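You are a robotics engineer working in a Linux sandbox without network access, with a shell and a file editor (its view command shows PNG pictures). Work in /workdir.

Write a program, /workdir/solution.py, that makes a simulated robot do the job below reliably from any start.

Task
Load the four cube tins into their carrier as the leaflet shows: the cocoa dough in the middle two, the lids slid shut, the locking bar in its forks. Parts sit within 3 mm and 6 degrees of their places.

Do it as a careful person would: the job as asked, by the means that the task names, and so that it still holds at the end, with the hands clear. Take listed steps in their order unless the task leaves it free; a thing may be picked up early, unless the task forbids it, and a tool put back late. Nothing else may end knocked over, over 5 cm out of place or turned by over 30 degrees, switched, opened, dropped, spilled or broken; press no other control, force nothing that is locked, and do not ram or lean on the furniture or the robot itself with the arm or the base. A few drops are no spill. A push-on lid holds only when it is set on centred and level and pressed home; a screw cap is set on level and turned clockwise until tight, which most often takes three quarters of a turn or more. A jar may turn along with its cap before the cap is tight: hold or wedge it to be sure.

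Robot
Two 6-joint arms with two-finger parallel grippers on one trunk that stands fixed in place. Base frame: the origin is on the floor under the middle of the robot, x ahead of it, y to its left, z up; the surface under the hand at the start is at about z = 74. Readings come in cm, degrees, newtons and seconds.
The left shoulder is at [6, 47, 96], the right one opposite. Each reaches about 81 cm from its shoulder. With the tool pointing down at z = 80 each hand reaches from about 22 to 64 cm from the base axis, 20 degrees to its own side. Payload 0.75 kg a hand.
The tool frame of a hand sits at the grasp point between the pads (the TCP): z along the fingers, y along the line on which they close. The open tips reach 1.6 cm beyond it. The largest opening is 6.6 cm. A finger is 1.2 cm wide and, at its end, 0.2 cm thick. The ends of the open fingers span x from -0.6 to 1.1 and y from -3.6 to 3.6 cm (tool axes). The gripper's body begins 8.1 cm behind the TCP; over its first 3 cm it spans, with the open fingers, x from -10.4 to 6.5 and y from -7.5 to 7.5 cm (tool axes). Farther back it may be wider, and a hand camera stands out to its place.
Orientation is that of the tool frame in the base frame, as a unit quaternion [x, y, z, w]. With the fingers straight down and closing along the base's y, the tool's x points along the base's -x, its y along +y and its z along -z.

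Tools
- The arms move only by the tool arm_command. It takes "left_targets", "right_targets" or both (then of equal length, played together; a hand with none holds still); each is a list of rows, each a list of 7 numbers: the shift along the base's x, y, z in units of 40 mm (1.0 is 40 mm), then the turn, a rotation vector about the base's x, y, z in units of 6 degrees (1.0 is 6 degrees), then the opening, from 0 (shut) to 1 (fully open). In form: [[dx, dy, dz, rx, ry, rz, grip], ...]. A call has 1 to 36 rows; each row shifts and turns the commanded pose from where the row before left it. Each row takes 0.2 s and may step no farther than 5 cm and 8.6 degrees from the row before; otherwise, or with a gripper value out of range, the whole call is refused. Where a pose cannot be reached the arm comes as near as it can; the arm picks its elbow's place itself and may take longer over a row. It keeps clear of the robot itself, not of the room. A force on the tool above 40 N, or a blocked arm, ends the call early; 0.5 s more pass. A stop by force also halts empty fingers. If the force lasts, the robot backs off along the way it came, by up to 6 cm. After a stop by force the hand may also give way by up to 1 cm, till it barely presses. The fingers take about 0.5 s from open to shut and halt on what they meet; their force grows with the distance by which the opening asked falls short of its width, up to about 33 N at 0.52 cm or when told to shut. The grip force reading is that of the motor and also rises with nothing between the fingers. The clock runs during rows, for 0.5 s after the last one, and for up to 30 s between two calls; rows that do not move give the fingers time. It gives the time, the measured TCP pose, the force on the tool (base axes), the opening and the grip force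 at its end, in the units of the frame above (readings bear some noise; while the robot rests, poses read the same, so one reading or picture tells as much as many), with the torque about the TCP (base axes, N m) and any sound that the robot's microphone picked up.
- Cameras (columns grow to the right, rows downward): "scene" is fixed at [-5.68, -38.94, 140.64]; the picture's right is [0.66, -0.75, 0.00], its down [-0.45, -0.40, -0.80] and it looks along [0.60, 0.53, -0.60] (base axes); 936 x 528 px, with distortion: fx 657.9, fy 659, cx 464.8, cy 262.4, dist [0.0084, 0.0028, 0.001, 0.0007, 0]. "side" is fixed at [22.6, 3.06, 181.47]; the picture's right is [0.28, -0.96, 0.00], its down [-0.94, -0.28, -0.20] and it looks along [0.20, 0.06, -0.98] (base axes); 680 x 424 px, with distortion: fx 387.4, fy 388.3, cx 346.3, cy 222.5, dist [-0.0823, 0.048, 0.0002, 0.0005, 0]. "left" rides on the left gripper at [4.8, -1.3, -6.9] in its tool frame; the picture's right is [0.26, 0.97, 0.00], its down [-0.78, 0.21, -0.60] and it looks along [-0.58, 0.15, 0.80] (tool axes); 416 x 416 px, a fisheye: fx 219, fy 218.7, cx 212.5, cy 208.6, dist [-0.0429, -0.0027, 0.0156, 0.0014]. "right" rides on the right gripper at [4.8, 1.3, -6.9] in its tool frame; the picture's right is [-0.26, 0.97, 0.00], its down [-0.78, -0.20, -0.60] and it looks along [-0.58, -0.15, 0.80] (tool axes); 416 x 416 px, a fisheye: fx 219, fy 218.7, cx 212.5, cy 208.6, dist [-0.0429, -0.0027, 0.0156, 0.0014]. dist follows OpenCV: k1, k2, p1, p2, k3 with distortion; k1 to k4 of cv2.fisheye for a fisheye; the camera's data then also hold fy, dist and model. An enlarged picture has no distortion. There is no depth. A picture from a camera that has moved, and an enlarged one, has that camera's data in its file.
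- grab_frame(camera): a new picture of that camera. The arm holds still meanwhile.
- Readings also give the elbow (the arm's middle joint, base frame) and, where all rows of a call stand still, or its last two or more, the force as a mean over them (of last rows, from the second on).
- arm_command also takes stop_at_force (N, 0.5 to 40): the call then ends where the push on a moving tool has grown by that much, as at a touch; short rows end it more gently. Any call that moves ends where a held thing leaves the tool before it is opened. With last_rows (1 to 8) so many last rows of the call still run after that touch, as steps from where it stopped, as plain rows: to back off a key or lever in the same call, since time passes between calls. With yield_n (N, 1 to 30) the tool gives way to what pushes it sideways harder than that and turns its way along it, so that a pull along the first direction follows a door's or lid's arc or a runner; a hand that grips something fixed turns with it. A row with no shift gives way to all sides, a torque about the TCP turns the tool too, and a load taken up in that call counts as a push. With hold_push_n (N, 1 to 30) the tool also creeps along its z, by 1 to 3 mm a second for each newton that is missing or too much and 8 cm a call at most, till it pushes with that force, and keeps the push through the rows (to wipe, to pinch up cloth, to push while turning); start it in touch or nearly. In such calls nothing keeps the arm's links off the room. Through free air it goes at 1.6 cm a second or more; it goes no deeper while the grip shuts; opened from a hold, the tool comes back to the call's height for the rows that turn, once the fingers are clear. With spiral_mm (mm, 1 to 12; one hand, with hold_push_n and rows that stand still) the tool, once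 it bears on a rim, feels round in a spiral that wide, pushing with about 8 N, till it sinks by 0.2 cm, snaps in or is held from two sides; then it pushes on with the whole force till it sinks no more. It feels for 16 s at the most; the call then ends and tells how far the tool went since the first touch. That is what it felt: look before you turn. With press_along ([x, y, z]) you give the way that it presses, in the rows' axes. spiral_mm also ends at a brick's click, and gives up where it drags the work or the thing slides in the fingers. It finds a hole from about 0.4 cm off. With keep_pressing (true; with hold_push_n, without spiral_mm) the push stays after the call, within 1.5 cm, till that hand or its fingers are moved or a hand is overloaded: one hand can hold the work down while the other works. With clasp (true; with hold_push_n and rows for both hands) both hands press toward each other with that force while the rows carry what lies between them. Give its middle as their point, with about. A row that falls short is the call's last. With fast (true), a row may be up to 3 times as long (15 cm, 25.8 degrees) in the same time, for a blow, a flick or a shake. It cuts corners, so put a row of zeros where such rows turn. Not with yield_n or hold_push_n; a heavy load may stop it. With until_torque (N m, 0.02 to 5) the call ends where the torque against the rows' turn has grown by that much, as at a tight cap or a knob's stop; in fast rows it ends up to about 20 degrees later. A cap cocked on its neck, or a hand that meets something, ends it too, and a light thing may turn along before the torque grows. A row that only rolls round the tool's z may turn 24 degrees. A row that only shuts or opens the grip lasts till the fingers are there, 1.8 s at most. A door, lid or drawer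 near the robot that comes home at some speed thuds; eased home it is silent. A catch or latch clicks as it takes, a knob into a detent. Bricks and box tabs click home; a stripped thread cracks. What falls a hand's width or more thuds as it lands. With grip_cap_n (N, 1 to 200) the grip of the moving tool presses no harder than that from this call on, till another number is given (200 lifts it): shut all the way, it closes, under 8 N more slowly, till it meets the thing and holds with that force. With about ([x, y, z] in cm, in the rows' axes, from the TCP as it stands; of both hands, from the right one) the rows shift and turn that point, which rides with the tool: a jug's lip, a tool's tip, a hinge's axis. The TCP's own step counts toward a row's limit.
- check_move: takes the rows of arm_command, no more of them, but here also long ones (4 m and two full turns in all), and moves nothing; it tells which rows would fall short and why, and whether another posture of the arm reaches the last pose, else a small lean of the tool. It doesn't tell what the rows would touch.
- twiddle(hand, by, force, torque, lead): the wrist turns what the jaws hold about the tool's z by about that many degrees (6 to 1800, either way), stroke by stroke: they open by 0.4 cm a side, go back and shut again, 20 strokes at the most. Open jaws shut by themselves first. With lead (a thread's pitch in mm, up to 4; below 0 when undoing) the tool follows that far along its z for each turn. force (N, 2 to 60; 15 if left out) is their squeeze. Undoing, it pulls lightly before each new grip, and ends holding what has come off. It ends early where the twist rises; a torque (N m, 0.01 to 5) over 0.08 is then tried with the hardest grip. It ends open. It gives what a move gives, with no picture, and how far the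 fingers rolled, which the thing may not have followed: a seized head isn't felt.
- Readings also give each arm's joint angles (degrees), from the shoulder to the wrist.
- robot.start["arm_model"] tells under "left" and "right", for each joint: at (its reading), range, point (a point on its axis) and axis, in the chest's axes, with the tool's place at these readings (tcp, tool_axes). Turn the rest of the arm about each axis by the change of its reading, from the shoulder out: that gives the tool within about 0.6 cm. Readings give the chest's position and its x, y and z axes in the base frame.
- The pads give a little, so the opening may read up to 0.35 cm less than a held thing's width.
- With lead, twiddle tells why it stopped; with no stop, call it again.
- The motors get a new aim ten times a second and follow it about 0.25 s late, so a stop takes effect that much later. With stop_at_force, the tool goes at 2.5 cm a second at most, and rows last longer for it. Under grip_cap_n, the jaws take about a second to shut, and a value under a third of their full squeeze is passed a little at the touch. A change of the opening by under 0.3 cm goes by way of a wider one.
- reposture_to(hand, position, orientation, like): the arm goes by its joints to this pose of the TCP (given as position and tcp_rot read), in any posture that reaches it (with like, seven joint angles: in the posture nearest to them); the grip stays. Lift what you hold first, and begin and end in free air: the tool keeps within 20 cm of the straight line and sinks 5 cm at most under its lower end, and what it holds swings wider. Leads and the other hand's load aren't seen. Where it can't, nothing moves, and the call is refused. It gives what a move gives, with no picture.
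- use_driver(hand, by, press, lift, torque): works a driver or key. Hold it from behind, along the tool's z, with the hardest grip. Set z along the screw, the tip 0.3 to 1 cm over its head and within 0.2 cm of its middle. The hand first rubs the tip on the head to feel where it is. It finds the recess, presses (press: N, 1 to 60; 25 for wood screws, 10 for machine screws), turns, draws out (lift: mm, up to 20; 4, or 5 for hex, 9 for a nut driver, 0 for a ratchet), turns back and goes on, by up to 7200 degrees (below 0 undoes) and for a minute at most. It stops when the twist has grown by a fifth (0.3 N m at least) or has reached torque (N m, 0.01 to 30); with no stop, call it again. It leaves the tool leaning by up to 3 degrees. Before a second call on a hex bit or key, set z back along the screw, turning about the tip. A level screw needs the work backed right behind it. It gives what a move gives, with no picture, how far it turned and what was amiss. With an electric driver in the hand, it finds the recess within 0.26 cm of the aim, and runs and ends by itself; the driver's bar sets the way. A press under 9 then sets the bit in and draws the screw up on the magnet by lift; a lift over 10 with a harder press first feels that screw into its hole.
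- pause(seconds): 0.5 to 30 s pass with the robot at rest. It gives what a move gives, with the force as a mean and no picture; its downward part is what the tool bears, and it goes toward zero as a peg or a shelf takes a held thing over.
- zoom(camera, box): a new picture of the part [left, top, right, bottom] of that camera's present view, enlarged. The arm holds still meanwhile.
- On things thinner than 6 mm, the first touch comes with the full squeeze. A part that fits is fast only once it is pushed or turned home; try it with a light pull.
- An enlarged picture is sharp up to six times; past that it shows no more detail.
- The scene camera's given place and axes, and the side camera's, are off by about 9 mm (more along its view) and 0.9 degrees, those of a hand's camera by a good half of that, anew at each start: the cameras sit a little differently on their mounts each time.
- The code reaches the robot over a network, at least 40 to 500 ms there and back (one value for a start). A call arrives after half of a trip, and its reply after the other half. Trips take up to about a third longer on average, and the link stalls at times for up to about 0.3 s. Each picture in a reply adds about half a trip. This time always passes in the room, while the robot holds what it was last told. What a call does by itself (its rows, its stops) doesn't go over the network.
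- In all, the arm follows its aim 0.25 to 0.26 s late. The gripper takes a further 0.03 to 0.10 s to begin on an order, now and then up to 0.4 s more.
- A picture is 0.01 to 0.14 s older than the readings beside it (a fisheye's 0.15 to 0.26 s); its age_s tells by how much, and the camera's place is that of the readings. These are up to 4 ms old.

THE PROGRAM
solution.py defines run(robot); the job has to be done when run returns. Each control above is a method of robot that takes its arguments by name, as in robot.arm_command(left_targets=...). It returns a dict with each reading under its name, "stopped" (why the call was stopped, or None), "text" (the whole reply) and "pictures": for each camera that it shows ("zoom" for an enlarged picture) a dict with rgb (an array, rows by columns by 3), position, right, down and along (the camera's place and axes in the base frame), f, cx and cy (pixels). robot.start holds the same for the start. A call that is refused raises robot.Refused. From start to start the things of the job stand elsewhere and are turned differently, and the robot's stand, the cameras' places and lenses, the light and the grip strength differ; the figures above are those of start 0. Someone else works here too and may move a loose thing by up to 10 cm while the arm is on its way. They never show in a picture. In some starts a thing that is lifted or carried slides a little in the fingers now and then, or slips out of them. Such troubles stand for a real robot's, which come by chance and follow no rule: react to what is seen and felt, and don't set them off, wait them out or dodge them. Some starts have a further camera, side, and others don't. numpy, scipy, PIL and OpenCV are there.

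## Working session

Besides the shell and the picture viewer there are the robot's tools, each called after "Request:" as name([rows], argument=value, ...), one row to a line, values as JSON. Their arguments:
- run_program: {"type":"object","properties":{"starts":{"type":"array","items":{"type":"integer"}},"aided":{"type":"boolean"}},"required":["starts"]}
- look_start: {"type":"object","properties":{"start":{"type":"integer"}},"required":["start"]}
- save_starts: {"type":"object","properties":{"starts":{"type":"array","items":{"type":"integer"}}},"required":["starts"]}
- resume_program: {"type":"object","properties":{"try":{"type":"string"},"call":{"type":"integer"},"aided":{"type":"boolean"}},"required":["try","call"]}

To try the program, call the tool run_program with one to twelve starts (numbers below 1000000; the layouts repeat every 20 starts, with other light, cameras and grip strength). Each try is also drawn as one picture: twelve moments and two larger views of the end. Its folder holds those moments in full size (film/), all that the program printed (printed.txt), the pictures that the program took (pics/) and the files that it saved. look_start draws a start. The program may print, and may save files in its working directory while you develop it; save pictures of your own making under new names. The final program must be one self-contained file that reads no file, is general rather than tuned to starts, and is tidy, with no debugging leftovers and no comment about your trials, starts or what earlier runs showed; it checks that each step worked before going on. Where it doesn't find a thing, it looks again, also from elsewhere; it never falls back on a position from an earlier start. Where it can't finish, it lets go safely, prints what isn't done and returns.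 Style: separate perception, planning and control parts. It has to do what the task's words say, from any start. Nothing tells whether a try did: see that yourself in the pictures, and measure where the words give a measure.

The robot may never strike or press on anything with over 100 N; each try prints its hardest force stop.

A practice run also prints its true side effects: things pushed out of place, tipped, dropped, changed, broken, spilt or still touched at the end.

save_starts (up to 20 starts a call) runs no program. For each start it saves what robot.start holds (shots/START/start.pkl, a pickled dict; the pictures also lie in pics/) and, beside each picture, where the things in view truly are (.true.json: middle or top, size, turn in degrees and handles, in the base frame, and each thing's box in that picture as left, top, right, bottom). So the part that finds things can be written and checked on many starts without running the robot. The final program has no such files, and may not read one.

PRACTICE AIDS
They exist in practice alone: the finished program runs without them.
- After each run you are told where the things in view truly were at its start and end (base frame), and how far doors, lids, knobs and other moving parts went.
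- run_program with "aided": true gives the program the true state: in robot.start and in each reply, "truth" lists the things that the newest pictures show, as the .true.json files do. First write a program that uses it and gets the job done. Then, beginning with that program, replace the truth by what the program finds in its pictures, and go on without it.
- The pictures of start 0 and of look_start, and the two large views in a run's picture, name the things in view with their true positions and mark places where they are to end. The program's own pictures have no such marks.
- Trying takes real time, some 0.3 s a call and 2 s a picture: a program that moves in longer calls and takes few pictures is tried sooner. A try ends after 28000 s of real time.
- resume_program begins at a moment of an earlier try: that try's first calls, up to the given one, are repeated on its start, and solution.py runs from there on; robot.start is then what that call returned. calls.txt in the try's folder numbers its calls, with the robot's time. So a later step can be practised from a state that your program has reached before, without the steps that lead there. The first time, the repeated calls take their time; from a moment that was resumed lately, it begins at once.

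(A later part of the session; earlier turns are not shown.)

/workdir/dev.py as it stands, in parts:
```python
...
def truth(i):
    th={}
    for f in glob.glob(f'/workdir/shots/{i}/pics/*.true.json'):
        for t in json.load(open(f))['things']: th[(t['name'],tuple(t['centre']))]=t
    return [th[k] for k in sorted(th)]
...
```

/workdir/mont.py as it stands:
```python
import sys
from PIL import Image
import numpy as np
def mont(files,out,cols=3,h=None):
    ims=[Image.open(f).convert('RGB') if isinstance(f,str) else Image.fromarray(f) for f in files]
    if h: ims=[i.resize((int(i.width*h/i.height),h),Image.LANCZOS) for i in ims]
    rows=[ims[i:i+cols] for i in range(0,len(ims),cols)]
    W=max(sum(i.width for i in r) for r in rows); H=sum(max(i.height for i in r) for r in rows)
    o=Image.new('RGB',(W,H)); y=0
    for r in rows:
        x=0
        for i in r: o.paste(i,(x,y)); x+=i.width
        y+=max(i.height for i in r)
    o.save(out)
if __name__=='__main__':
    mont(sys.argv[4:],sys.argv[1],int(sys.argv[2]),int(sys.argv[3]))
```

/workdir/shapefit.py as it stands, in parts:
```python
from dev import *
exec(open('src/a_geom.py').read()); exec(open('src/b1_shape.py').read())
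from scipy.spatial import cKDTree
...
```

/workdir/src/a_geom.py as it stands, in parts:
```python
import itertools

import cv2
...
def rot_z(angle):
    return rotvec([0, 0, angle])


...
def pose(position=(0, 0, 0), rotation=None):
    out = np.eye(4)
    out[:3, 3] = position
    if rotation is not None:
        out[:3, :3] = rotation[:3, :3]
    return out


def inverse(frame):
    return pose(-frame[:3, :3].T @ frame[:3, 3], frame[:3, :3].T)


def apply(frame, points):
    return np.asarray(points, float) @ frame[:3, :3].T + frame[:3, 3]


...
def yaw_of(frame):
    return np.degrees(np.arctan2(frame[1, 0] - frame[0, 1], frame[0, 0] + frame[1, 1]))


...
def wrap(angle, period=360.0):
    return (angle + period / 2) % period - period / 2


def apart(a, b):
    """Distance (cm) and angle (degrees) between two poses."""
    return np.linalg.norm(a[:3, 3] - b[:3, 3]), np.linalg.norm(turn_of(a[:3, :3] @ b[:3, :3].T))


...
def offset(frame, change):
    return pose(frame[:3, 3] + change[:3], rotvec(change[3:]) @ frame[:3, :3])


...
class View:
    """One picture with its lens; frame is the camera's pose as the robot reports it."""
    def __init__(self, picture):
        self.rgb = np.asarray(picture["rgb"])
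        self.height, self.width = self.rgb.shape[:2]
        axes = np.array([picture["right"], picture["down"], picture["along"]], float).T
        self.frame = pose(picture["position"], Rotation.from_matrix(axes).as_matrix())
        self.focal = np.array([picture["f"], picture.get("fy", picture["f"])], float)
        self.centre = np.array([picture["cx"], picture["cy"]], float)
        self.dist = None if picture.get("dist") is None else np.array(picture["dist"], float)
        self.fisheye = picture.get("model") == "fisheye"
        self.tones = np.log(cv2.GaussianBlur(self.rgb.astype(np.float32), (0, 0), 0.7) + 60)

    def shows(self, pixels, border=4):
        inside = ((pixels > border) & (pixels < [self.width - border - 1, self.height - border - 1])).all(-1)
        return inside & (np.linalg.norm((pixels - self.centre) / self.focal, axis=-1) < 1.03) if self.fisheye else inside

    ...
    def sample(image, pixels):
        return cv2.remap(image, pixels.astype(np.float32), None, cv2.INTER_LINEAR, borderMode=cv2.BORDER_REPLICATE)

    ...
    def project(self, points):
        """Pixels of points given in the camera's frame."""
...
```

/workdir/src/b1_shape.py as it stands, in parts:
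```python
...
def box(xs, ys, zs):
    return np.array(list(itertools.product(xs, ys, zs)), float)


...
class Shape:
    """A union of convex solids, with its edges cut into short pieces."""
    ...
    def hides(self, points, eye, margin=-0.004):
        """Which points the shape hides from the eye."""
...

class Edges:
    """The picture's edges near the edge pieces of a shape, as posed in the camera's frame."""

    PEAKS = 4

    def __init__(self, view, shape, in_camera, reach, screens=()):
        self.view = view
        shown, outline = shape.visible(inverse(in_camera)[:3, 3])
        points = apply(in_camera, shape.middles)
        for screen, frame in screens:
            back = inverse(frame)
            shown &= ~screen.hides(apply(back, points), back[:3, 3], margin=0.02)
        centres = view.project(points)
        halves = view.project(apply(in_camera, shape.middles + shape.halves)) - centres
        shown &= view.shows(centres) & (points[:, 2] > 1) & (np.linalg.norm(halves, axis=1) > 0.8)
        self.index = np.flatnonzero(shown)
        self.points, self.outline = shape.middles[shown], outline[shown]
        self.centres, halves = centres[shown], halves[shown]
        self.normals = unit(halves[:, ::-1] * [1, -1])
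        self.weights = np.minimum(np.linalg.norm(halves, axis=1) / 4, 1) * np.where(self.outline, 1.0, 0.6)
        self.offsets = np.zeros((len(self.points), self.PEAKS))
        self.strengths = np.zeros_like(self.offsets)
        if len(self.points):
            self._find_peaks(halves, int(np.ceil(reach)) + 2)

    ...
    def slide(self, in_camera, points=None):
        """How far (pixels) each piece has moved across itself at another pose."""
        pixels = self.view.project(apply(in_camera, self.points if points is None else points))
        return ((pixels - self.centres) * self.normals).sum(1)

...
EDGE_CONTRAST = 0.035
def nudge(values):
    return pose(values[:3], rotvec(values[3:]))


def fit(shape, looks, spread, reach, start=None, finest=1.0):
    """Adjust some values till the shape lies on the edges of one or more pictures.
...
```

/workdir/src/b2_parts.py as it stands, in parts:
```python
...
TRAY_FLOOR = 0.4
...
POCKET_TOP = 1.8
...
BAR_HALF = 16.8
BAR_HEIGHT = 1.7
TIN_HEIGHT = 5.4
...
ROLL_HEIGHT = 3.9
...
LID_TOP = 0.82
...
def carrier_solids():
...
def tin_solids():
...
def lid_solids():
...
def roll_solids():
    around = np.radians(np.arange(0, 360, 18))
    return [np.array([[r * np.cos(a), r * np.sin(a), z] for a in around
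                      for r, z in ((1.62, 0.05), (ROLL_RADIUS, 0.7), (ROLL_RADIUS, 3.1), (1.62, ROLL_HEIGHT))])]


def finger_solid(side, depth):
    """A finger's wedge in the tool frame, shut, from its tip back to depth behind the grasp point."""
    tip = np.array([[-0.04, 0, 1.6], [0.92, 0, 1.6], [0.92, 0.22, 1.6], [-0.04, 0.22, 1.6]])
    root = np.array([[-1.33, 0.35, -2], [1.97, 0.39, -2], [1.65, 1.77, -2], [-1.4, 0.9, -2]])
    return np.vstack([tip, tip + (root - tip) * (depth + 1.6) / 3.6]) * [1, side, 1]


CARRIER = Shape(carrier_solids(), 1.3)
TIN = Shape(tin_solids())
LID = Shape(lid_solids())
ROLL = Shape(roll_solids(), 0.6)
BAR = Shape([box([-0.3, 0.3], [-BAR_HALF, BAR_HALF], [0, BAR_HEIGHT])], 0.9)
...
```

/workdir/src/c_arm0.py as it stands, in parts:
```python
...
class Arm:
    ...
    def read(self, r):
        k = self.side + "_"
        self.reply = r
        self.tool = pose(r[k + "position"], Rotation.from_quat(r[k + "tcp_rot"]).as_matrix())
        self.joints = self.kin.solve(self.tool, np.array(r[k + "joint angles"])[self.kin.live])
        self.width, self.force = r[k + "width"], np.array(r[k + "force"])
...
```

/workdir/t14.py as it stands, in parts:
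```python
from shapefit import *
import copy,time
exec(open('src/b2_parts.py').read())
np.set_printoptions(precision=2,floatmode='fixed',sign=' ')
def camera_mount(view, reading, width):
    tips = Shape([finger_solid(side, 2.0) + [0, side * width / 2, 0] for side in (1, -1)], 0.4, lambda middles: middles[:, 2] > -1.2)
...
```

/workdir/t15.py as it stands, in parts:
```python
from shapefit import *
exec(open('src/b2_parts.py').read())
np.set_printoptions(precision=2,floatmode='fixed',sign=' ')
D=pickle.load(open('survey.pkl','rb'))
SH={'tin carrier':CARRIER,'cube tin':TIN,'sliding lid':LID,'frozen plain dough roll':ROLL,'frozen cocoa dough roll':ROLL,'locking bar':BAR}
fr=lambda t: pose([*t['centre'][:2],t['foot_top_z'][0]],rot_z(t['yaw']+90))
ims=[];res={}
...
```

View /workdir/pics/m.png

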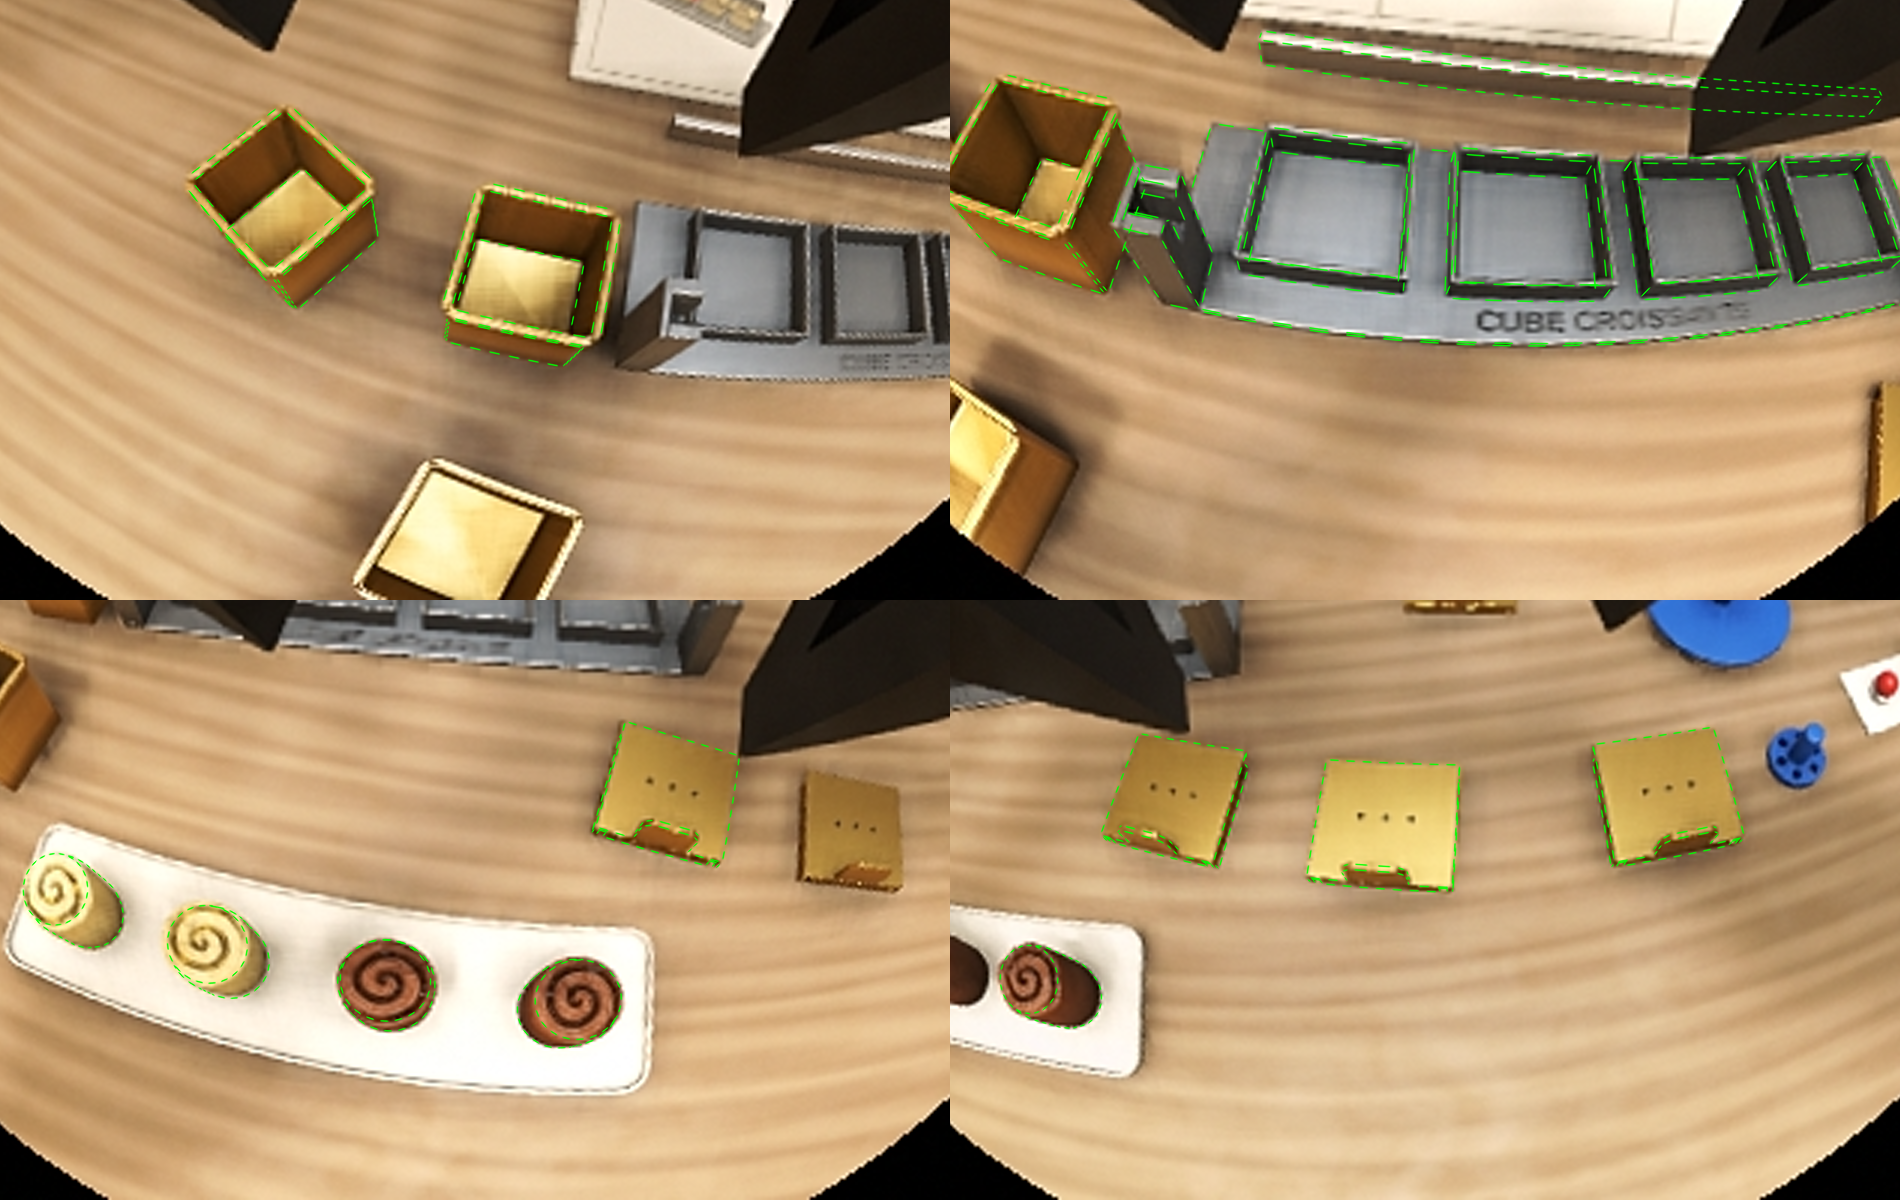

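```bash
cd /workdir && cat > t16.py <<'EOF'
from shapefit import *
exec(open('src/b2_parts.py').read())
np.set_printoptions(precision=2,floatmode='fixed',sign=' ')
D=pickle.load(open('survey.pkl','rb'))
SH={'tin carrier':CARRIER,'cube tin':TIN,'sliding lid':LID,'frozen plain dough roll':ROLL,'frozen cocoa dough roll':ROLL,'locking bar':BAR}
fr=lambda t: pose([*t['centre'][:2],t['foot_top_z'][0]],rot_z(t['yaw']+90))
res={}
for n,log in D.items():
    tabs=[]
    for k,l in enumerate(log):
        v=View(l['pic']); eye=offset(l['reading'],l['e'])@l['M']
        lg=np.log(cv2.GaussianBlur(v.rgb.astype(np.float32),(0,0),1)+6); ch=np.dstack([lg[...,0]-lg[...,1],lg[...,1]-lg[...,2],lg[...,1]])
        tab=np.median(ch[20:150,90:330].reshape(-1,3),0); tabs.append(tab)
        if l['sup']<.6: continue
        res.setdefault('all',[]).append((ch[20:150:3,90:330:3]-tab).reshape(-1,3))
        for t in truth(n):
            if t['name'] not in SH: continue
            P=SH[t['name']].corners; P=P[P[:,2]<2] if t['name']=='tin carrier' else P
            u=v.project(apply(inverse(eye)@fr(t),P))
            if not v.shows(u).all() or u[:,1].max()>150: continue
            m=np.zeros((416,416),np.uint8); cv2.fillConvexPoly(m,cv2.convexHull(u.astype(np.int32)),1); m=cv2.erode(m,np.ones((5,5)))>0
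            res.setdefault(t['name'],[]).append(ch[m]-tab)
    print(n,np.array(tabs)[:,:2].T.tolist() and np.array(tabs).T[0],np.array(tabs).T[1])
ims=[]
for k,r in res.items():
    r=np.vstack(r); print(k,np.percentile(r,[5,25,50,75,95],0).T.tolist() and ' '.join(str(x) for x in np.percentile(r,[5,25,50,75,95],0).T))
    H=np.histogram2d(r[:,0],r[:,1],[np.arange(-.5,1,.01),np.arange(-.7,1.5,.01)])[0]; H=np.sqrt(H/H.max())
    im=cv2.resize((255-255*H).astype(np.uint8),None,fx=2,fy=2); im=np.dstack([im]*3); im[::50]//=np.array([1,2,2],np.uint8); im[:,40::50]//=np.array([1,2,2],np.uint8); im[100]=0; im[:,140]=0; cv2.putText(im,k,(5,15),0,.5,(0,0,255)); ims.append(im)
mont(ims,'pics/m.png',4)
EOF
time python3 t16.py
```

```text
2 [ 0.20  0.20  0.18  0.19  0.19  0.20  0.21] [ 0.33  0.32  0.28  0.30  0.32  0.34  0.34]
15 [ 0.24  0.24  0.20  0.23  0.23  0.22  0.21] [ 0.40  0.37  0.31  0.33  0.38  0.38  0.36]
10 [ 0.15  0.17  0.14  0.17  0.16  0.15  0.16] [ 0.27  0.27  0.23  0.27  0.26  0.24  0.24]
12 [ 0.24  0.24  0.22  0.24  0.23  0.22  0.22] [ 0.42  0.39  0.36  0.37  0.40  0.38  0.36]
3 [ 0.25  0.25  0.23  0.24  0.24  0.23  0.26] [ 0.43  0.40  0.37  0.38  0.41  0.41  0.39]
7 [ 0.19  0.21  0.19  0.20  0.19  0.18  0.19] [ 0.30  0.29  0.26  0.29  0.28  0.27  0.28]
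all [-0.22 -0.05  0.00  0.02  0.07] [-0.30 -0.05  0.00  0.04  0.34] [-0.72 -0.16 -0.00  0.12  0.35]
cube tin [-0.16 -0.07  0.03  0.23  0.32] [-0.00  0.16  0.30  0.65  0.86] [-1.25 -0.87 -0.18  0.26  0.54]
frozen plain dough roll [-0.16 -0.12 -0.09 -0.01  0.03] [-0.05  0.04  0.11  0.22  0.31] [-0.29  0.02  0.21  0.32  0.44]
sliding lid [-0.12 -0.06 -0.01  0.08  0.15] [ 0.17  0.29  0.37  0.42  0.49] [-0.55 -0.15  0.14  0.34  0.53]
frozen cocoa dough roll [ 0.23  0.29  0.32  0.36  0.42] [-0.03  0.04  0.08  0.13  0.21] [-1.38 -1.12 -0.89 -0.68 -0.46]
tin carrier [-0.25 -0.23 -0.19 -0.16 -0.06] [-0.32 -0.29 -0.26 -0.22 -0.09] [-1.17 -0.54 -0.21 -0.02  0.18]
locking bar [-0.10 -0.09 -0.06  0.01  0.05] [-0.17 -0.14 -0.10 -0.03  0.03] [-0.59 -0.36 -0.08  0.14  0.19]
real	0m0.667s
user	0m0.771s
sys	0m0.093s
```

View /workdir/pics/m.png

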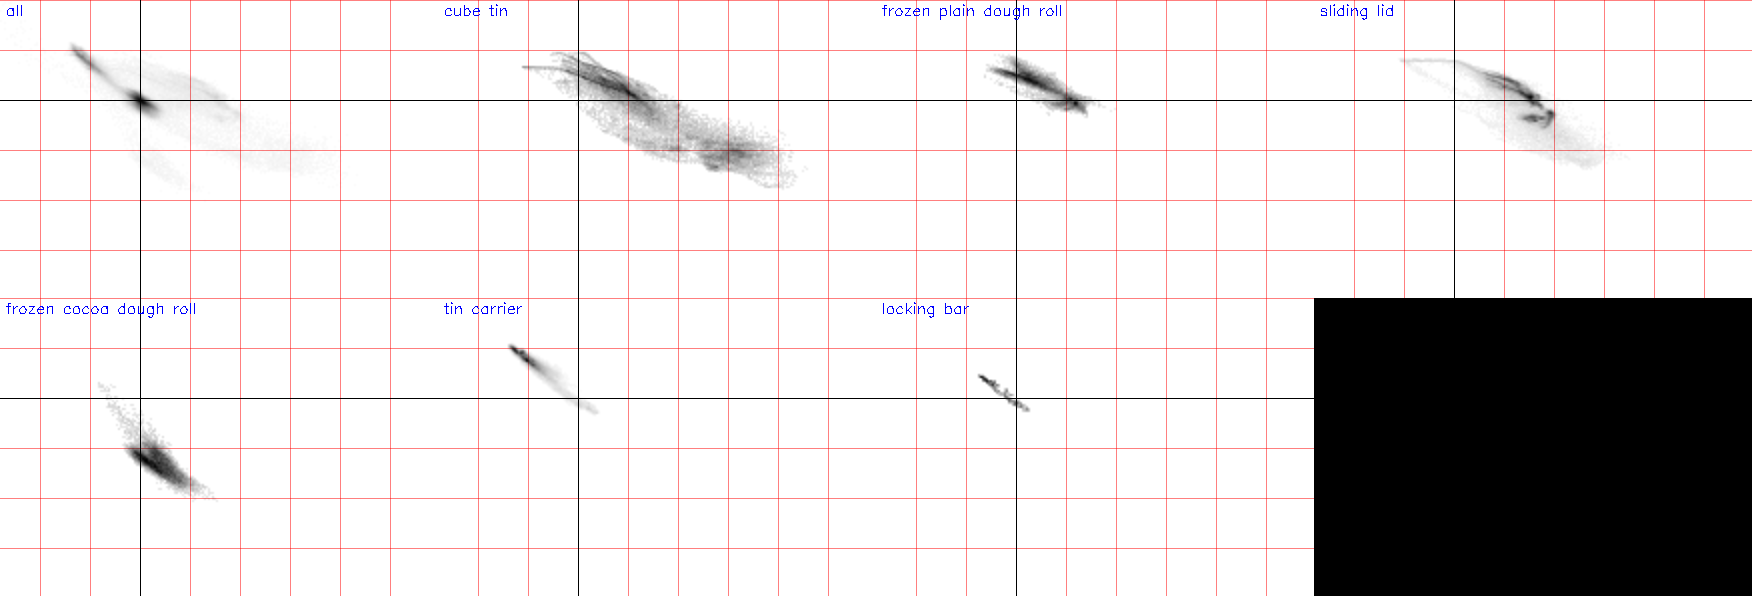

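```bash
cd /workdir && python3 - <<'EOF'
s=open('src/b1_shape.py').read()
s=s.replace("PEAKS = 4","PEAKS = 6")
s+='''

def search(shape, looks, spread, draws=1500, rivals=4):
    """Like fit, but from anywhere within the spread: the best of many drawn values are refined."""
    spread = np.asarray(spread, float)
    rest = np.zeros(len(spread))
    found = []
    for view, place, screens in looks:
        edges = Edges(view, shape, place(rest), 3, screens)
        if len(edges.points) < 6:
            return rest, 0.0
        slopes = np.stack([edges.slide(place(step)) / 0.01 for step in 0.01 * np.diag(spread)], 1)
        reach = int(np.clip(2.2 * np.median(np.linalg.norm(slopes, axis=1)), 6, 45))
        found.append((Edges(view, shape, place(rest), reach, screens), slopes, reach))
    chance = np.random.default_rng(0)
    best = rest[None]
    for width in (1.0, 0.4, 0.15):
        drawn = best[np.arange(draws) % len(best)] + width * chance.normal(size=(draws, len(rest)))
        score = -0.004 * (drawn ** 2).sum(1)
        for edges, slopes, reach in found:
            misses = edges.offsets[:, None] - np.arange(-2 * reach, 2 * reach + 1)[None, :, None]
            table = (edges.strengths[:, None] * np.exp(-0.5 * (misses / max(1.5, width * reach / 8)) ** 2)).max(2)
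            slides = np.clip(np.rint(slopes @ drawn.T).astype(int) + 2 * reach, 0, 4 * reach)
            score += edges.weights @ np.take_along_axis(table, slides, 1) / edges.weights.sum() / len(found)
        ranked = drawn[np.argsort(-score)[:300]]
        best = ranked[distinct(ranked @ found[0][1].T, 2.5, 30)]
    starts = [rest, *(best[:rivals] * spread)]
    return max((fit(shape, looks, spread, 5, start) for start in starts),
               key=lambda result: result[1] - 0.003 * ((result[0] / spread) ** 2).sum())


def distinct(rows, gap, most):
    """Indices of the first rows that differ from one another by more than the gap."""
    kept = [0]
    for i, row in enumerate(rows):
        if len(kept) < most and ((rows[kept] - row) ** 2).mean(1).min() > gap ** 2:
            kept.append(i)
    return kept
'''
open('src/b1_shape.py','w').write(s)
s=open('src/a_geom.py').read()
s=s.replace("import itertools\n","import copy\nimport itertools\nfrom collections import namedtuple\n")
s=s.replace("""(0, 0), 0.7) + 60)
""","""(0, 0), 0.7) + 60)
        yellow = np.log(cv2.GaussianBlur(self.rgb.astype(np.float32), (0, 0), 1.0) + 6) @ np.float32([-1.4, 2.4, -1])
        self.yellow = yellow - np.median(yellow[(self.rgb.max(2) > 60) & (np.abs(yellow) < 0.3)])
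""")
open('src/a_geom.py','w').write(s)
s=open('src/b2_parts.py').read()
i=s.index('CARRIER = Shape')
s=s[:i]+'''class Kind:
    """A sort of part.

    Seen from above it is told by its outline at the given level, which repeats after period degrees, and by its
    tint (1 yellower than the table, -1 redder). turns are the yaws that its outline cannot tell apart.
    """

    def __init__(self, name, shape, level, tint, period, turns=(0,), rests=(0.0,)):
        self.name, self.shape, self.level, self.tint = name, shape, level, tint
        self.period, self.turns, self.rests = period, turns, rests
        flat = (np.abs(shape.middles[:, 2] - level) < 0.01) & (np.abs(shape.halves[:, 2]) < 0.01)
        shares = np.linspace(-0.8, 0.8, 5)[:, None]
        self.outline = (shape.middles[flat, None, :2] + shares * shape.halves[flat, None, :2]).reshape(-1, 2)
        self.bearings = np.repeat(np.arctan2(shape.halves[flat, 1], shape.halves[flat, 0]), len(shares))
        self.radius = np.linalg.norm(self.outline, axis=1).max()


CARRIER = Kind("carrier", Shape(carrier_solids(), 1.3), POCKET_TOP, 0, 180, (0, 180))
TIN = Kind("tin", Shape(tin_solids()), TIN_HEIGHT, 1, 90)
LID = Kind("lid", Shape(lid_solids()), LID_TOP, 1, 90, (0, 90, -90, 180))
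PLAIN = Kind("plain roll", Shape(roll_solids(), 0.6), ROLL_HEIGHT, 1, 1, rests=(TRAY_FLOOR, 0.0))
COCOA = Kind("cocoa roll", PLAIN.shape, ROLL_HEIGHT, -1, 1, rests=(TRAY_FLOOR, 0.0))
BAR = Kind("bar", Shape([box([-0.3, 0.3], [-BAR_HALF, BAR_HALF], [0, BAR_HEIGHT])], 0.9), BAR_HEIGHT, 0, 180)
FINGERS = {side: Shape([finger_solid(side, 5.5)], 5.0) for side in (1, -1)}


class Part:
    """A part on the table, or riding on another one."""

    def __init__(self, kind, frame):
        self.kind, self.base, self.local = kind, None, frame

    @property
    def frame(self):
        return self.local if self.base is None else self.base.frame @ self.local

    def put(self, frame, base=None):
        self.base, self.local = base, frame if base is None else inverse(base.frame) @ frame
'''
open('src/b2_parts.py','w').write(s)
EOF
cat > src/b3_sight.py <<'EOF'


# ----------------------------------------------------------------------------
# Finding parts in a picture
# ----------------------------------------------------------------------------

Fix = namedtuple("Fix", "kind frame error support")
SURE = 0.55


def camera_mount(view, reading, width):
    """The hand camera's true pose in the tool frame, from the outlines of the fingers."""
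    tips = Shape([finger_solid(side, 2.0) + [0, side * width / 2, 0] for side in (1, -1)], 0.4,
                 lambda middles: middles[:, 2] > -1.2)
    tips.smooth[:] = True
    shadow = copy.copy(view)
    dark = np.clip(view.rgb.max(2, keepdims=True), 45, 70).repeat(3, 2).astype(np.float32)
    shadow.tones = np.log(cv2.GaussianBlur(dark, (0, 0), 0.7))
    spread = [0.3, 0.3, 0.5, 0.4, 0.4, 0.4]

    def place(values):
        return nudge(values) @ inverse(view.frame) @ reading

    rough = [fit(tips, [(shadow, place, ())], spread, 40, [0, 0, depth, 0, 0, 0], 2.0)[0] for depth in (-0.8, 0, 0.8)]
    values, support = max((fit(tips, [(view, place, ())], spread, 4, start) for start in rough), key=lambda r: r[1])
    return inverse(place(values)), support


class Sight:
    """A hand camera's picture, with the hand's reading, the reading's likely error, and what blocks the view."""

    CELL = 0.15

    def __init__(self, view, mount, reading, error, blinds):
        self.view, self.mount, self.reading, self.error = view, mount, reading, error
        self.screens = [(shape, inverse(mount) @ frame) for shape, frame in blinds]

    def camera(self, error=None):
        return offset(self.reading, self.error if error is None else error) @ self.mount

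    def locate(self, kind, guess, spread=(0.5, 3.0), lean=0.7, others=(), wide=True):
        """Fit a part that stands near the guess; the hand's height and lean are corrected along with it."""
        def state(values):
            return (offset(guess, np.array([values[0], values[1], 0, 0, 0, values[2]])),
                    self.error + [0, 0, values[3], values[4], values[5], 0])

        def place(values):
            frame, error = state(values)
            return inverse(self.camera(error)) @ frame

        spreads = [spread[0], spread[0], spread[1] if kind.period > 1 else 0.01, 0.3, lean, lean]
        looks = [(self.view, place, self.screens + self.nearby(others))]
        values, support = search(kind.shape, looks, spreads) if wide else fit(kind.shape, looks, spreads, 6)
        return Fix(kind, *state(values), support * self.tint_match(kind, place(values), looks[0][2]))

    def nearby(self, parts):
        return [(part.kind.shape, inverse(self.camera()) @ part.frame) for part in parts]

    def tint_match(self, kind, in_camera, screens):
        """1 where the picture has the part's tint, falling to 0 where it has another."""
        corners = kind.shape.middles
        points = apply(in_camera, 0.7 * corners + 0.3 * corners.mean(0))
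        pixels = self.view.project(points)
        shown = self.view.shows(pixels) & ~screened(points, screens)
        if not kind.tint or not shown.any():
            return 1.0
        yellow = self.view.sample(self.view.yellow, pixels[None, shown])[0]
        glare = self.view.sample(self.view.rgb, pixels[None, shown])[0, :, 1] > 240
        return float(np.clip(2 * ((kind.tint * yellow > 0.09) | (glare & (kind.tint * yellow > 0))).mean(), 0, 1))

    def find(self, kind, centre, radius, yaw=0.0, swing=180.0, most=5, lean=0.7, others=()):
        """The parts of a kind that stand within the radius of a point, the surest first."""
        fixes = []
        for guess in self._spots(kind, centre, radius, yaw, min(swing, kind.period / 2), most):
            turns = [turn for turn in kind.turns if abs(wrap(yaw_of(guess) + turn - yaw)) <= swing + 1]
            fixes.append(max((self.locate(kind, guess @ pose(rotation=rot_z(turn)), (0.5 + lean / 3, 3.0), lean, others, lean > 1)
                              for turn in turns), key=lambda fix: fix.support))
        return sorted(fixes, key=lambda fix: -fix.support)

    def _plan_view(self, kind, centre, cells):
        """The picture as from above at the level of the kind's outline: edge bearings, what shows, and tint."""
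        steps = self.CELL * np.arange(-cells, cells + 1)
        grid = np.stack(np.meshgrid(steps, steps, [kind.level], indexing="ij"), -1)[:, :, 0] + centre
        pixels = self.view.project(apply(inverse(self.camera()), grid))
        clear = np.ones((self.view.height, self.view.width), np.float32)
        for shape, frame in self.screens:
            cv2.fillConvexPoly(clear, cv2.convexHull(self.view.project(apply(frame, shape.corners)).astype(np.int32)), 0)
        shown = self.view.shows(pixels) * self.view.sample(cv2.erode(clear, np.ones((5, 5))), pixels)
        dx, dy = np.gradient(self.view.sample(self.view.tones, pixels), axis=(0, 1))
        power = (dx * dx + dy * dy).sum(2) + EDGE_CONTRAST ** 2
        tinted = np.clip(kind.tint * self.view.sample(self.view.yellow, pixels) / 0.08 - 1, -1, 1)
        layers = np.dstack([(dy * dy - dx * dx).sum(2) / power, -2 * (dx * dy).sum(2) / power, np.ones_like(power), tinted])
        return cv2.GaussianBlur((layers * shown[..., None]).astype(np.float32), (0, 0), 1.0)

    def _spots(self, kind, centre, radius, yaw, swing, most):
        """Poses at which the plan view looks like the kind's outline."""
        reach, size = int(radius / self.CELL), int(kind.radius / self.CELL) + 2
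        plan = self._plan_view(kind, centre, reach + size)
        count = int(np.radians(swing) * kind.radius / 0.45 + 0.9)
        yaws = yaw + swing * np.arange(-count, count + 1) / max(count, 1)
        scores = []
        for angle in yaws:
            cells = np.rint(kind.outline @ rot_z(angle)[:2, :2].T / self.CELL).astype(np.int32) + size
            doubled = 2 * (kind.bearings + np.radians(angle))
            stencil = np.zeros((2 * size + 1, 2 * size + 1, 4), np.float32)
            marks = np.stack([np.cos(doubled), np.sin(doubled), np.full(len(cells), -0.2), np.zeros(len(cells))], 1)
            np.add.at(stencil, tuple(cells.T), marks / len(cells))
            inside = cv2.fillConvexPoly(np.zeros(stencil.shape[:2], np.float32), cv2.convexHull(cells[:, ::-1].copy()), 1)
            stencil[..., 3] = 0.15 * abs(kind.tint) * inside / inside.sum()
            scores.append(cv2.matchTemplate(plan, stencil, cv2.TM_CCORR))
        score, turn = np.max(scores, 0), yaws[np.argmax(scores, 0)]
        peaks = np.argwhere((score == ndimage.maximum_filter(score, 21)) & (score > (0.17 if kind.tint else 0.05)))
        peaks = sorted(map(tuple, peaks), key=lambda cell: -score[cell])[:most]
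        self.last_scores = [score[c] for c in peaks]
        return [pose(centre + self.CELL * np.array([i - reach, j - reach, 0]), rot_z(turn[i, j])) for i, j in peaks]
EOF
python3 - <<'EOF'
s=open('/workdir/src/b1_shape.py').read()
s=s.replace('''        for screen, frame in screens:
            back = inverse(frame)
            shown &= ~screen.hides(apply(back, points), back[:3, 3], margin=0.02)
''','''        shown[shown] = ~screened(points[shown], screens)
''').replace('''class Edges:''','''def screened(points, screens):
    """Which points of the camera's frame lie behind any of the posed shapes."""
    hidden = np.zeros(len(points), bool)
    for shape, frame in screens:
        back = inverse(frame)
        hidden |= shape.hides(apply(back, points), back[:3, 3], margin=0.02)
    return hidden


class Edges:''')
open('/workdir/src/b1_shape.py','w').write(s)
EOF
cat > lib.py <<'EOF'
from dev import *
import time,sys
for f in sorted(glob.glob('/workdir/src/*.py')):
    if 'c_arm0' not in f: exec(compile(open(f).read(),f,'exec'))
np.set_printoptions(precision=2,floatmode='fixed',sign=' ')
KINDS={'tin carrier':CARRIER,'cube tin':TIN,'sliding lid':LID,'frozen plain dough roll':PLAIN,'frozen cocoa dough roll':COCOA,'locking bar':BAR}
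fr=lambda t: pose([*t['centre'][:2],t['foot_top_z'][0]],rot_z(t['yaw']+90))
EOF
mkdir -p old; mv src/c_arm0.py t?.py t1.out exp[1-6].py old/
cat > t17.py <<'EOF'
from lib import *
D=pickle.load(open('survey.pkl','rb')); good={};bad={};tm={}
for n,log in D.items():
    tr=[t for t in truth(n) if t['name'] in KINDS]; best=np.zeros(len(tr))
    for k,l in enumerate(log):
        e=np.median([x['e'] for x in log if x['side']==l['side']],0)
        S=Sight(View(l['pic']),l['M'],l['reading'],e,[(FINGERS[s],pose([0,s*l['width']/2,0])) for s in(1,-1)])
        for name,K in KINDS.items():
            t0=time.time(); c=np.r_[l['reading'][:2,3]+[3,0],74+K.rests[0]]
            G=S._spots(K,c,18,0,min(25 if K in(BAR,CARRIER) else 180,K.period/2),5); sc=S.last_scores
            for g,s in zip(G,sc):
                f=max((S.locate(K,g@pose(rotation=rot_z(t)),(.7,3),.7,(),False) for t in K.turns),key=lambda f:f.support)
                ok=[i for i,t in enumerate(tr) if t['name']==name and np.linalg.norm(fr(t)[:2,3]-f.frame[:2,3])<1.5 and abs(wrap(yaw_of(f.frame)-t['yaw']-90,K.period*len(K.turns)))<6]
                if ok: best[ok[0]]=max(best[ok[0]],f.support); good.setdefault(name,[]).append((s,f.support))
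                else:
                    bad.setdefault(name,[]).append((s,f.support))
                    if f.support>.55 and K is not CARRIER: print('false',n,k,name,f.frame[:2,3],round(yaw_of(f.frame)),round(s,2),round(f.support,2))
            tm[name]=tm.get(name,0)+time.time()-t0
    print(n,best)
for k in good: print(k,round(tm[k]/42,2),len(good[k]),np.percentile(good[k],[0,10,50],0).T.ravel(),len(bad.get(k,[])),np.percentile(bad.get(k,[(0,0)]),[50,90,100],0).T.ravel())
EOF
time python3 t17.py
```

```text
false 2 0 sliding lid [ 40.51  51.52] 36 0.67 0.71
false 2 0 sliding lid [ 44.26  39.34] 61 0.67 0.78
false 2 0 sliding lid [ 60.38  44.41] 90 0.64 0.73
false 2 1 sliding lid [ 57.14  44.35] 1 0.71 0.78
false 2 1 sliding lid [ 67.81  45.55] 70 0.61 0.61
false 2 2 locking bar [ 71.50  32.16] -4 0.38 0.61
false 2 2 locking bar [ 71.53  30.11] -5 0.38 0.63
false 2 3 locking bar [ 72.36  13.94] 0 0.46 0.61
false 2 3 locking bar [ 72.73  18.06] -1 0.46 0.6
2 [ 0.61  0.67  0.71  0.65  0.77  0.75  0.67  0.65  0.67  0.83  0.80  0.84  0.73  0.74]
false 15 0 sliding lid [ 43.95  36.18] -80 0.71 0.76
false 15 0 sliding lid [ 50.17  55.13] -36 0.69 0.7
false 15 0 sliding lid [ 63.41  56.06] 117 0.4 0.61
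false 15 1 sliding lid [ 47.44  54.63] 56 0.71 0.69
false 15 1 sliding lid [ 60.48  55.82] 27 0.65 0.7
false 15 1 sliding lid [ 68.85  44.94] -72 0.59 0.65
false 15 2 locking bar [ 52.25  15.53] 5 0.39 0.6
false 15 2 locking bar [ 51.89  19.05] 5 0.39 0.57
false 15 3 locking bar [ 66.62  14.30] 7 0.58 0.66
false 15 3 locking bar [ 71.87  22.02] -2 0.47 0.62
false 15 3 locking bar [ 71.89  18.65] -1 0.46 0.6
false 15 3 locking bar [ 71.90  16.44] 0 0.46 0.58
false 15 4 locking bar [ 35.68  12.13] -12 0.43 0.6
false 15 4 locking bar [ 36.90  17.89] -12 0.41 0.59
false 15 6 locking bar [ 67.79   6.94] 6 0.48 0.58
15 [ 0.62  0.67  0.71  0.69  0.77  0.76  0.66  0.73  0.70  0.80  0.79  0.78  0.80  0.80]
false 10 0 sliding lid [ 39.62  37.43] -89 0.66 0.8
false 10 0 sliding lid [ 50.09  38.25] -85 0.64 0.7
false 10 1 sliding lid [ 65.37  40.61] 79 0.61 0.64
false 10 1 sliding lid [ 72.52  51.21] 169 0.6 0.59
false 10 1 sliding lid [ 47.11  38.14] -85 0.52 0.8
false 10 1 locking bar [ 69.39  23.56] 1 0.46 0.67
false 10 2 sliding lid [ 66.73  44.71] 166 0.58 0.63
false 10 2 sliding lid [ 47.74  41.69] -85 0.31 0.73
false 10 2 locking bar [ 69.84  29.00] 0 0.37 0.66
false 10 3 locking bar [ 57.44  18.54] 7 0.39 0.57
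false 10 4 locking bar [ 37.89  21.59] -14 0.33 0.58
false 10 6 locking bar [ 70.18   7.71] 1 0.53 0.72
10 [ 0.70  0.76  0.70  0.69  0.75  0.76  0.69  0.67  0.85  0.82  0.84  0.77  0.77  0.78]
false 12 0 sliding lid [ 44.87  39.71] -82 0.7 0.79
false 12 0 sliding lid [ 47.49  55.00] -34 0.69 0.65
false 12 0 sliding lid [ 55.59  40.20] 84 0.61 0.64
false 12 0 sliding lid [ 59.76  56.06] -161 0.43 0.64
false 12 1 sliding lid [ 52.75  40.19] 84 0.7 0.8
false 12 1 sliding lid [ 57.46  55.99] 18 0.69 0.63
false 12 1 sliding lid [ 44.89  54.78] 54 0.6 0.73
false 12 1 sliding lid [ 42.51  40.13] -83 0.17 0.8
false 12 2 sliding lid [ 53.16  44.48] 83 0.63 0.71
false 12 2 locking bar [ 69.68  31.62] 2 0.5 0.67
false 12 2 locking bar [ 69.77  26.51] 2 0.48 0.7
false 12 3 locking bar [ 69.75  19.26] 1 0.55 0.67
false 12 3 locking bar [ 71.93  13.63] 1 0.52 0.66
false 12 4 locking bar [ 38.11  19.74] -15 0.45 0.62
false 12 4 locking bar [ 39.21  23.89] -15 0.37 0.65
12 [ 0.74  0.68  0.78  0.67  0.76  0.76  0.69  0.65  0.75  0.81  0.79  0.77  0.77  0.77]
false 3 0 sliding lid [ 44.11  54.52] -9 0.72 0.69
false 3 0 sliding lid [ 43.55  38.92] -86 0.66 0.82
false 3 1 sliding lid [ 64.97  56.66] -179 0.67 0.64
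false 3 1 sliding lid [ 68.16  45.26] -74 0.64 0.64
false 3 1 sliding lid [ 41.67  54.11] 89 0.25 0.68
false 3 1 locking bar [ 68.21  24.42] 4 0.41 0.57
false 3 2 locking bar [ 68.01  23.12] 4 0.4 0.69
false 3 3 sliding lid [46.52 -5.89] 85 0.24 0.72
false 3 4 sliding lid [ 43.51  31.23] -90 0.26 0.56
false 3 4 locking bar [ 54.67  21.07] -3 0.44 0.61
false 3 4 locking bar [ 39.15   5.53] -1 0.39 0.58
3 [ 0.65  0.66  0.71  0.69  0.77  0.76  0.71  0.67  0.73  0.80  0.81  0.79  0.72  0.78]
false 7 0 sliding lid [ 38.84  41.01] -62 0.72 0.77
false 7 0 sliding lid [ 50.21  38.80] -102 0.64 0.71
false 7 0 sliding lid [ 63.50  39.15] -88 0.39 0.65
false 7 0 sliding lid [ 63.90  51.85] 149 0.31 0.57
false 7 1 sliding lid [ 61.15  39.22] -90 0.69 0.77
false 7 1 sliding lid [ 61.39  51.90] -29 0.68 0.71
false 7 1 sliding lid [ 47.22  38.92] -101 0.49 0.8
false 7 2 sliding lid [ 62.41  43.23] -1 0.63 0.67
false 7 2 sliding lid [ 48.05  42.55] 174 0.3 0.68
false 7 2 locking bar [ 70.22  29.68] 0 0.43 0.7
false 7 2 locking bar [ 70.32  20.66] -1 0.39 0.79
false 7 4 locking bar [ 36.25  22.83] -2 0.37 0.57
false 7 6 sliding lid [ 46.45 -20.20] 84 0.37 0.8
false 7 6 sliding lid [47.82 -6.97] -102 0.25 0.68
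false 7 6 locking bar [ 70.40   7.22] -1 0.46 0.62
7 [ 0.69  0.77  0.72  0.73  0.75  0.76  0.68  0.69  0.82  0.68  0.73  0.89  0.77  0.79]
cube tin 0.15 44 [ 0.22  0.48  0.63  0.60  0.62  0.67] 164 [ 0.32  0.51  0.59  0.00  0.46  0.52]
frozen plain dough roll 0.05 18 [ 0.50  0.53  0.58  0.61  0.64  0.67] 161 [ 0.30  0.45  0.54  0.31  0.45  0.52]
locking bar 0.57 11 [ 0.37  0.37  0.53  0.63  0.64  0.72] 199 [ 0.35  0.45  0.58  0.42  0.60  0.79]
tin carrier 0.58 18 [ 0.32  0.38  0.52  0.73  0.74  0.76] 167 [ 0.13  0.37  0.43  0.40  0.62  0.72]
sliding lid 0.24 49 [ 0.20  0.40  0.54  0.56  0.67  0.75] 148 [ 0.33  0.66  0.72  0.30  0.73  0.82]
frozen cocoa dough roll 0.03 18 [ 0.50  0.64  0.72  0.73  0.75  0.76] 38 [ 0.28  0.51  0.58  0.00  0.31  0.41]
real	1m8.589s
user	1m8.741s
sys	0m0.132s
```

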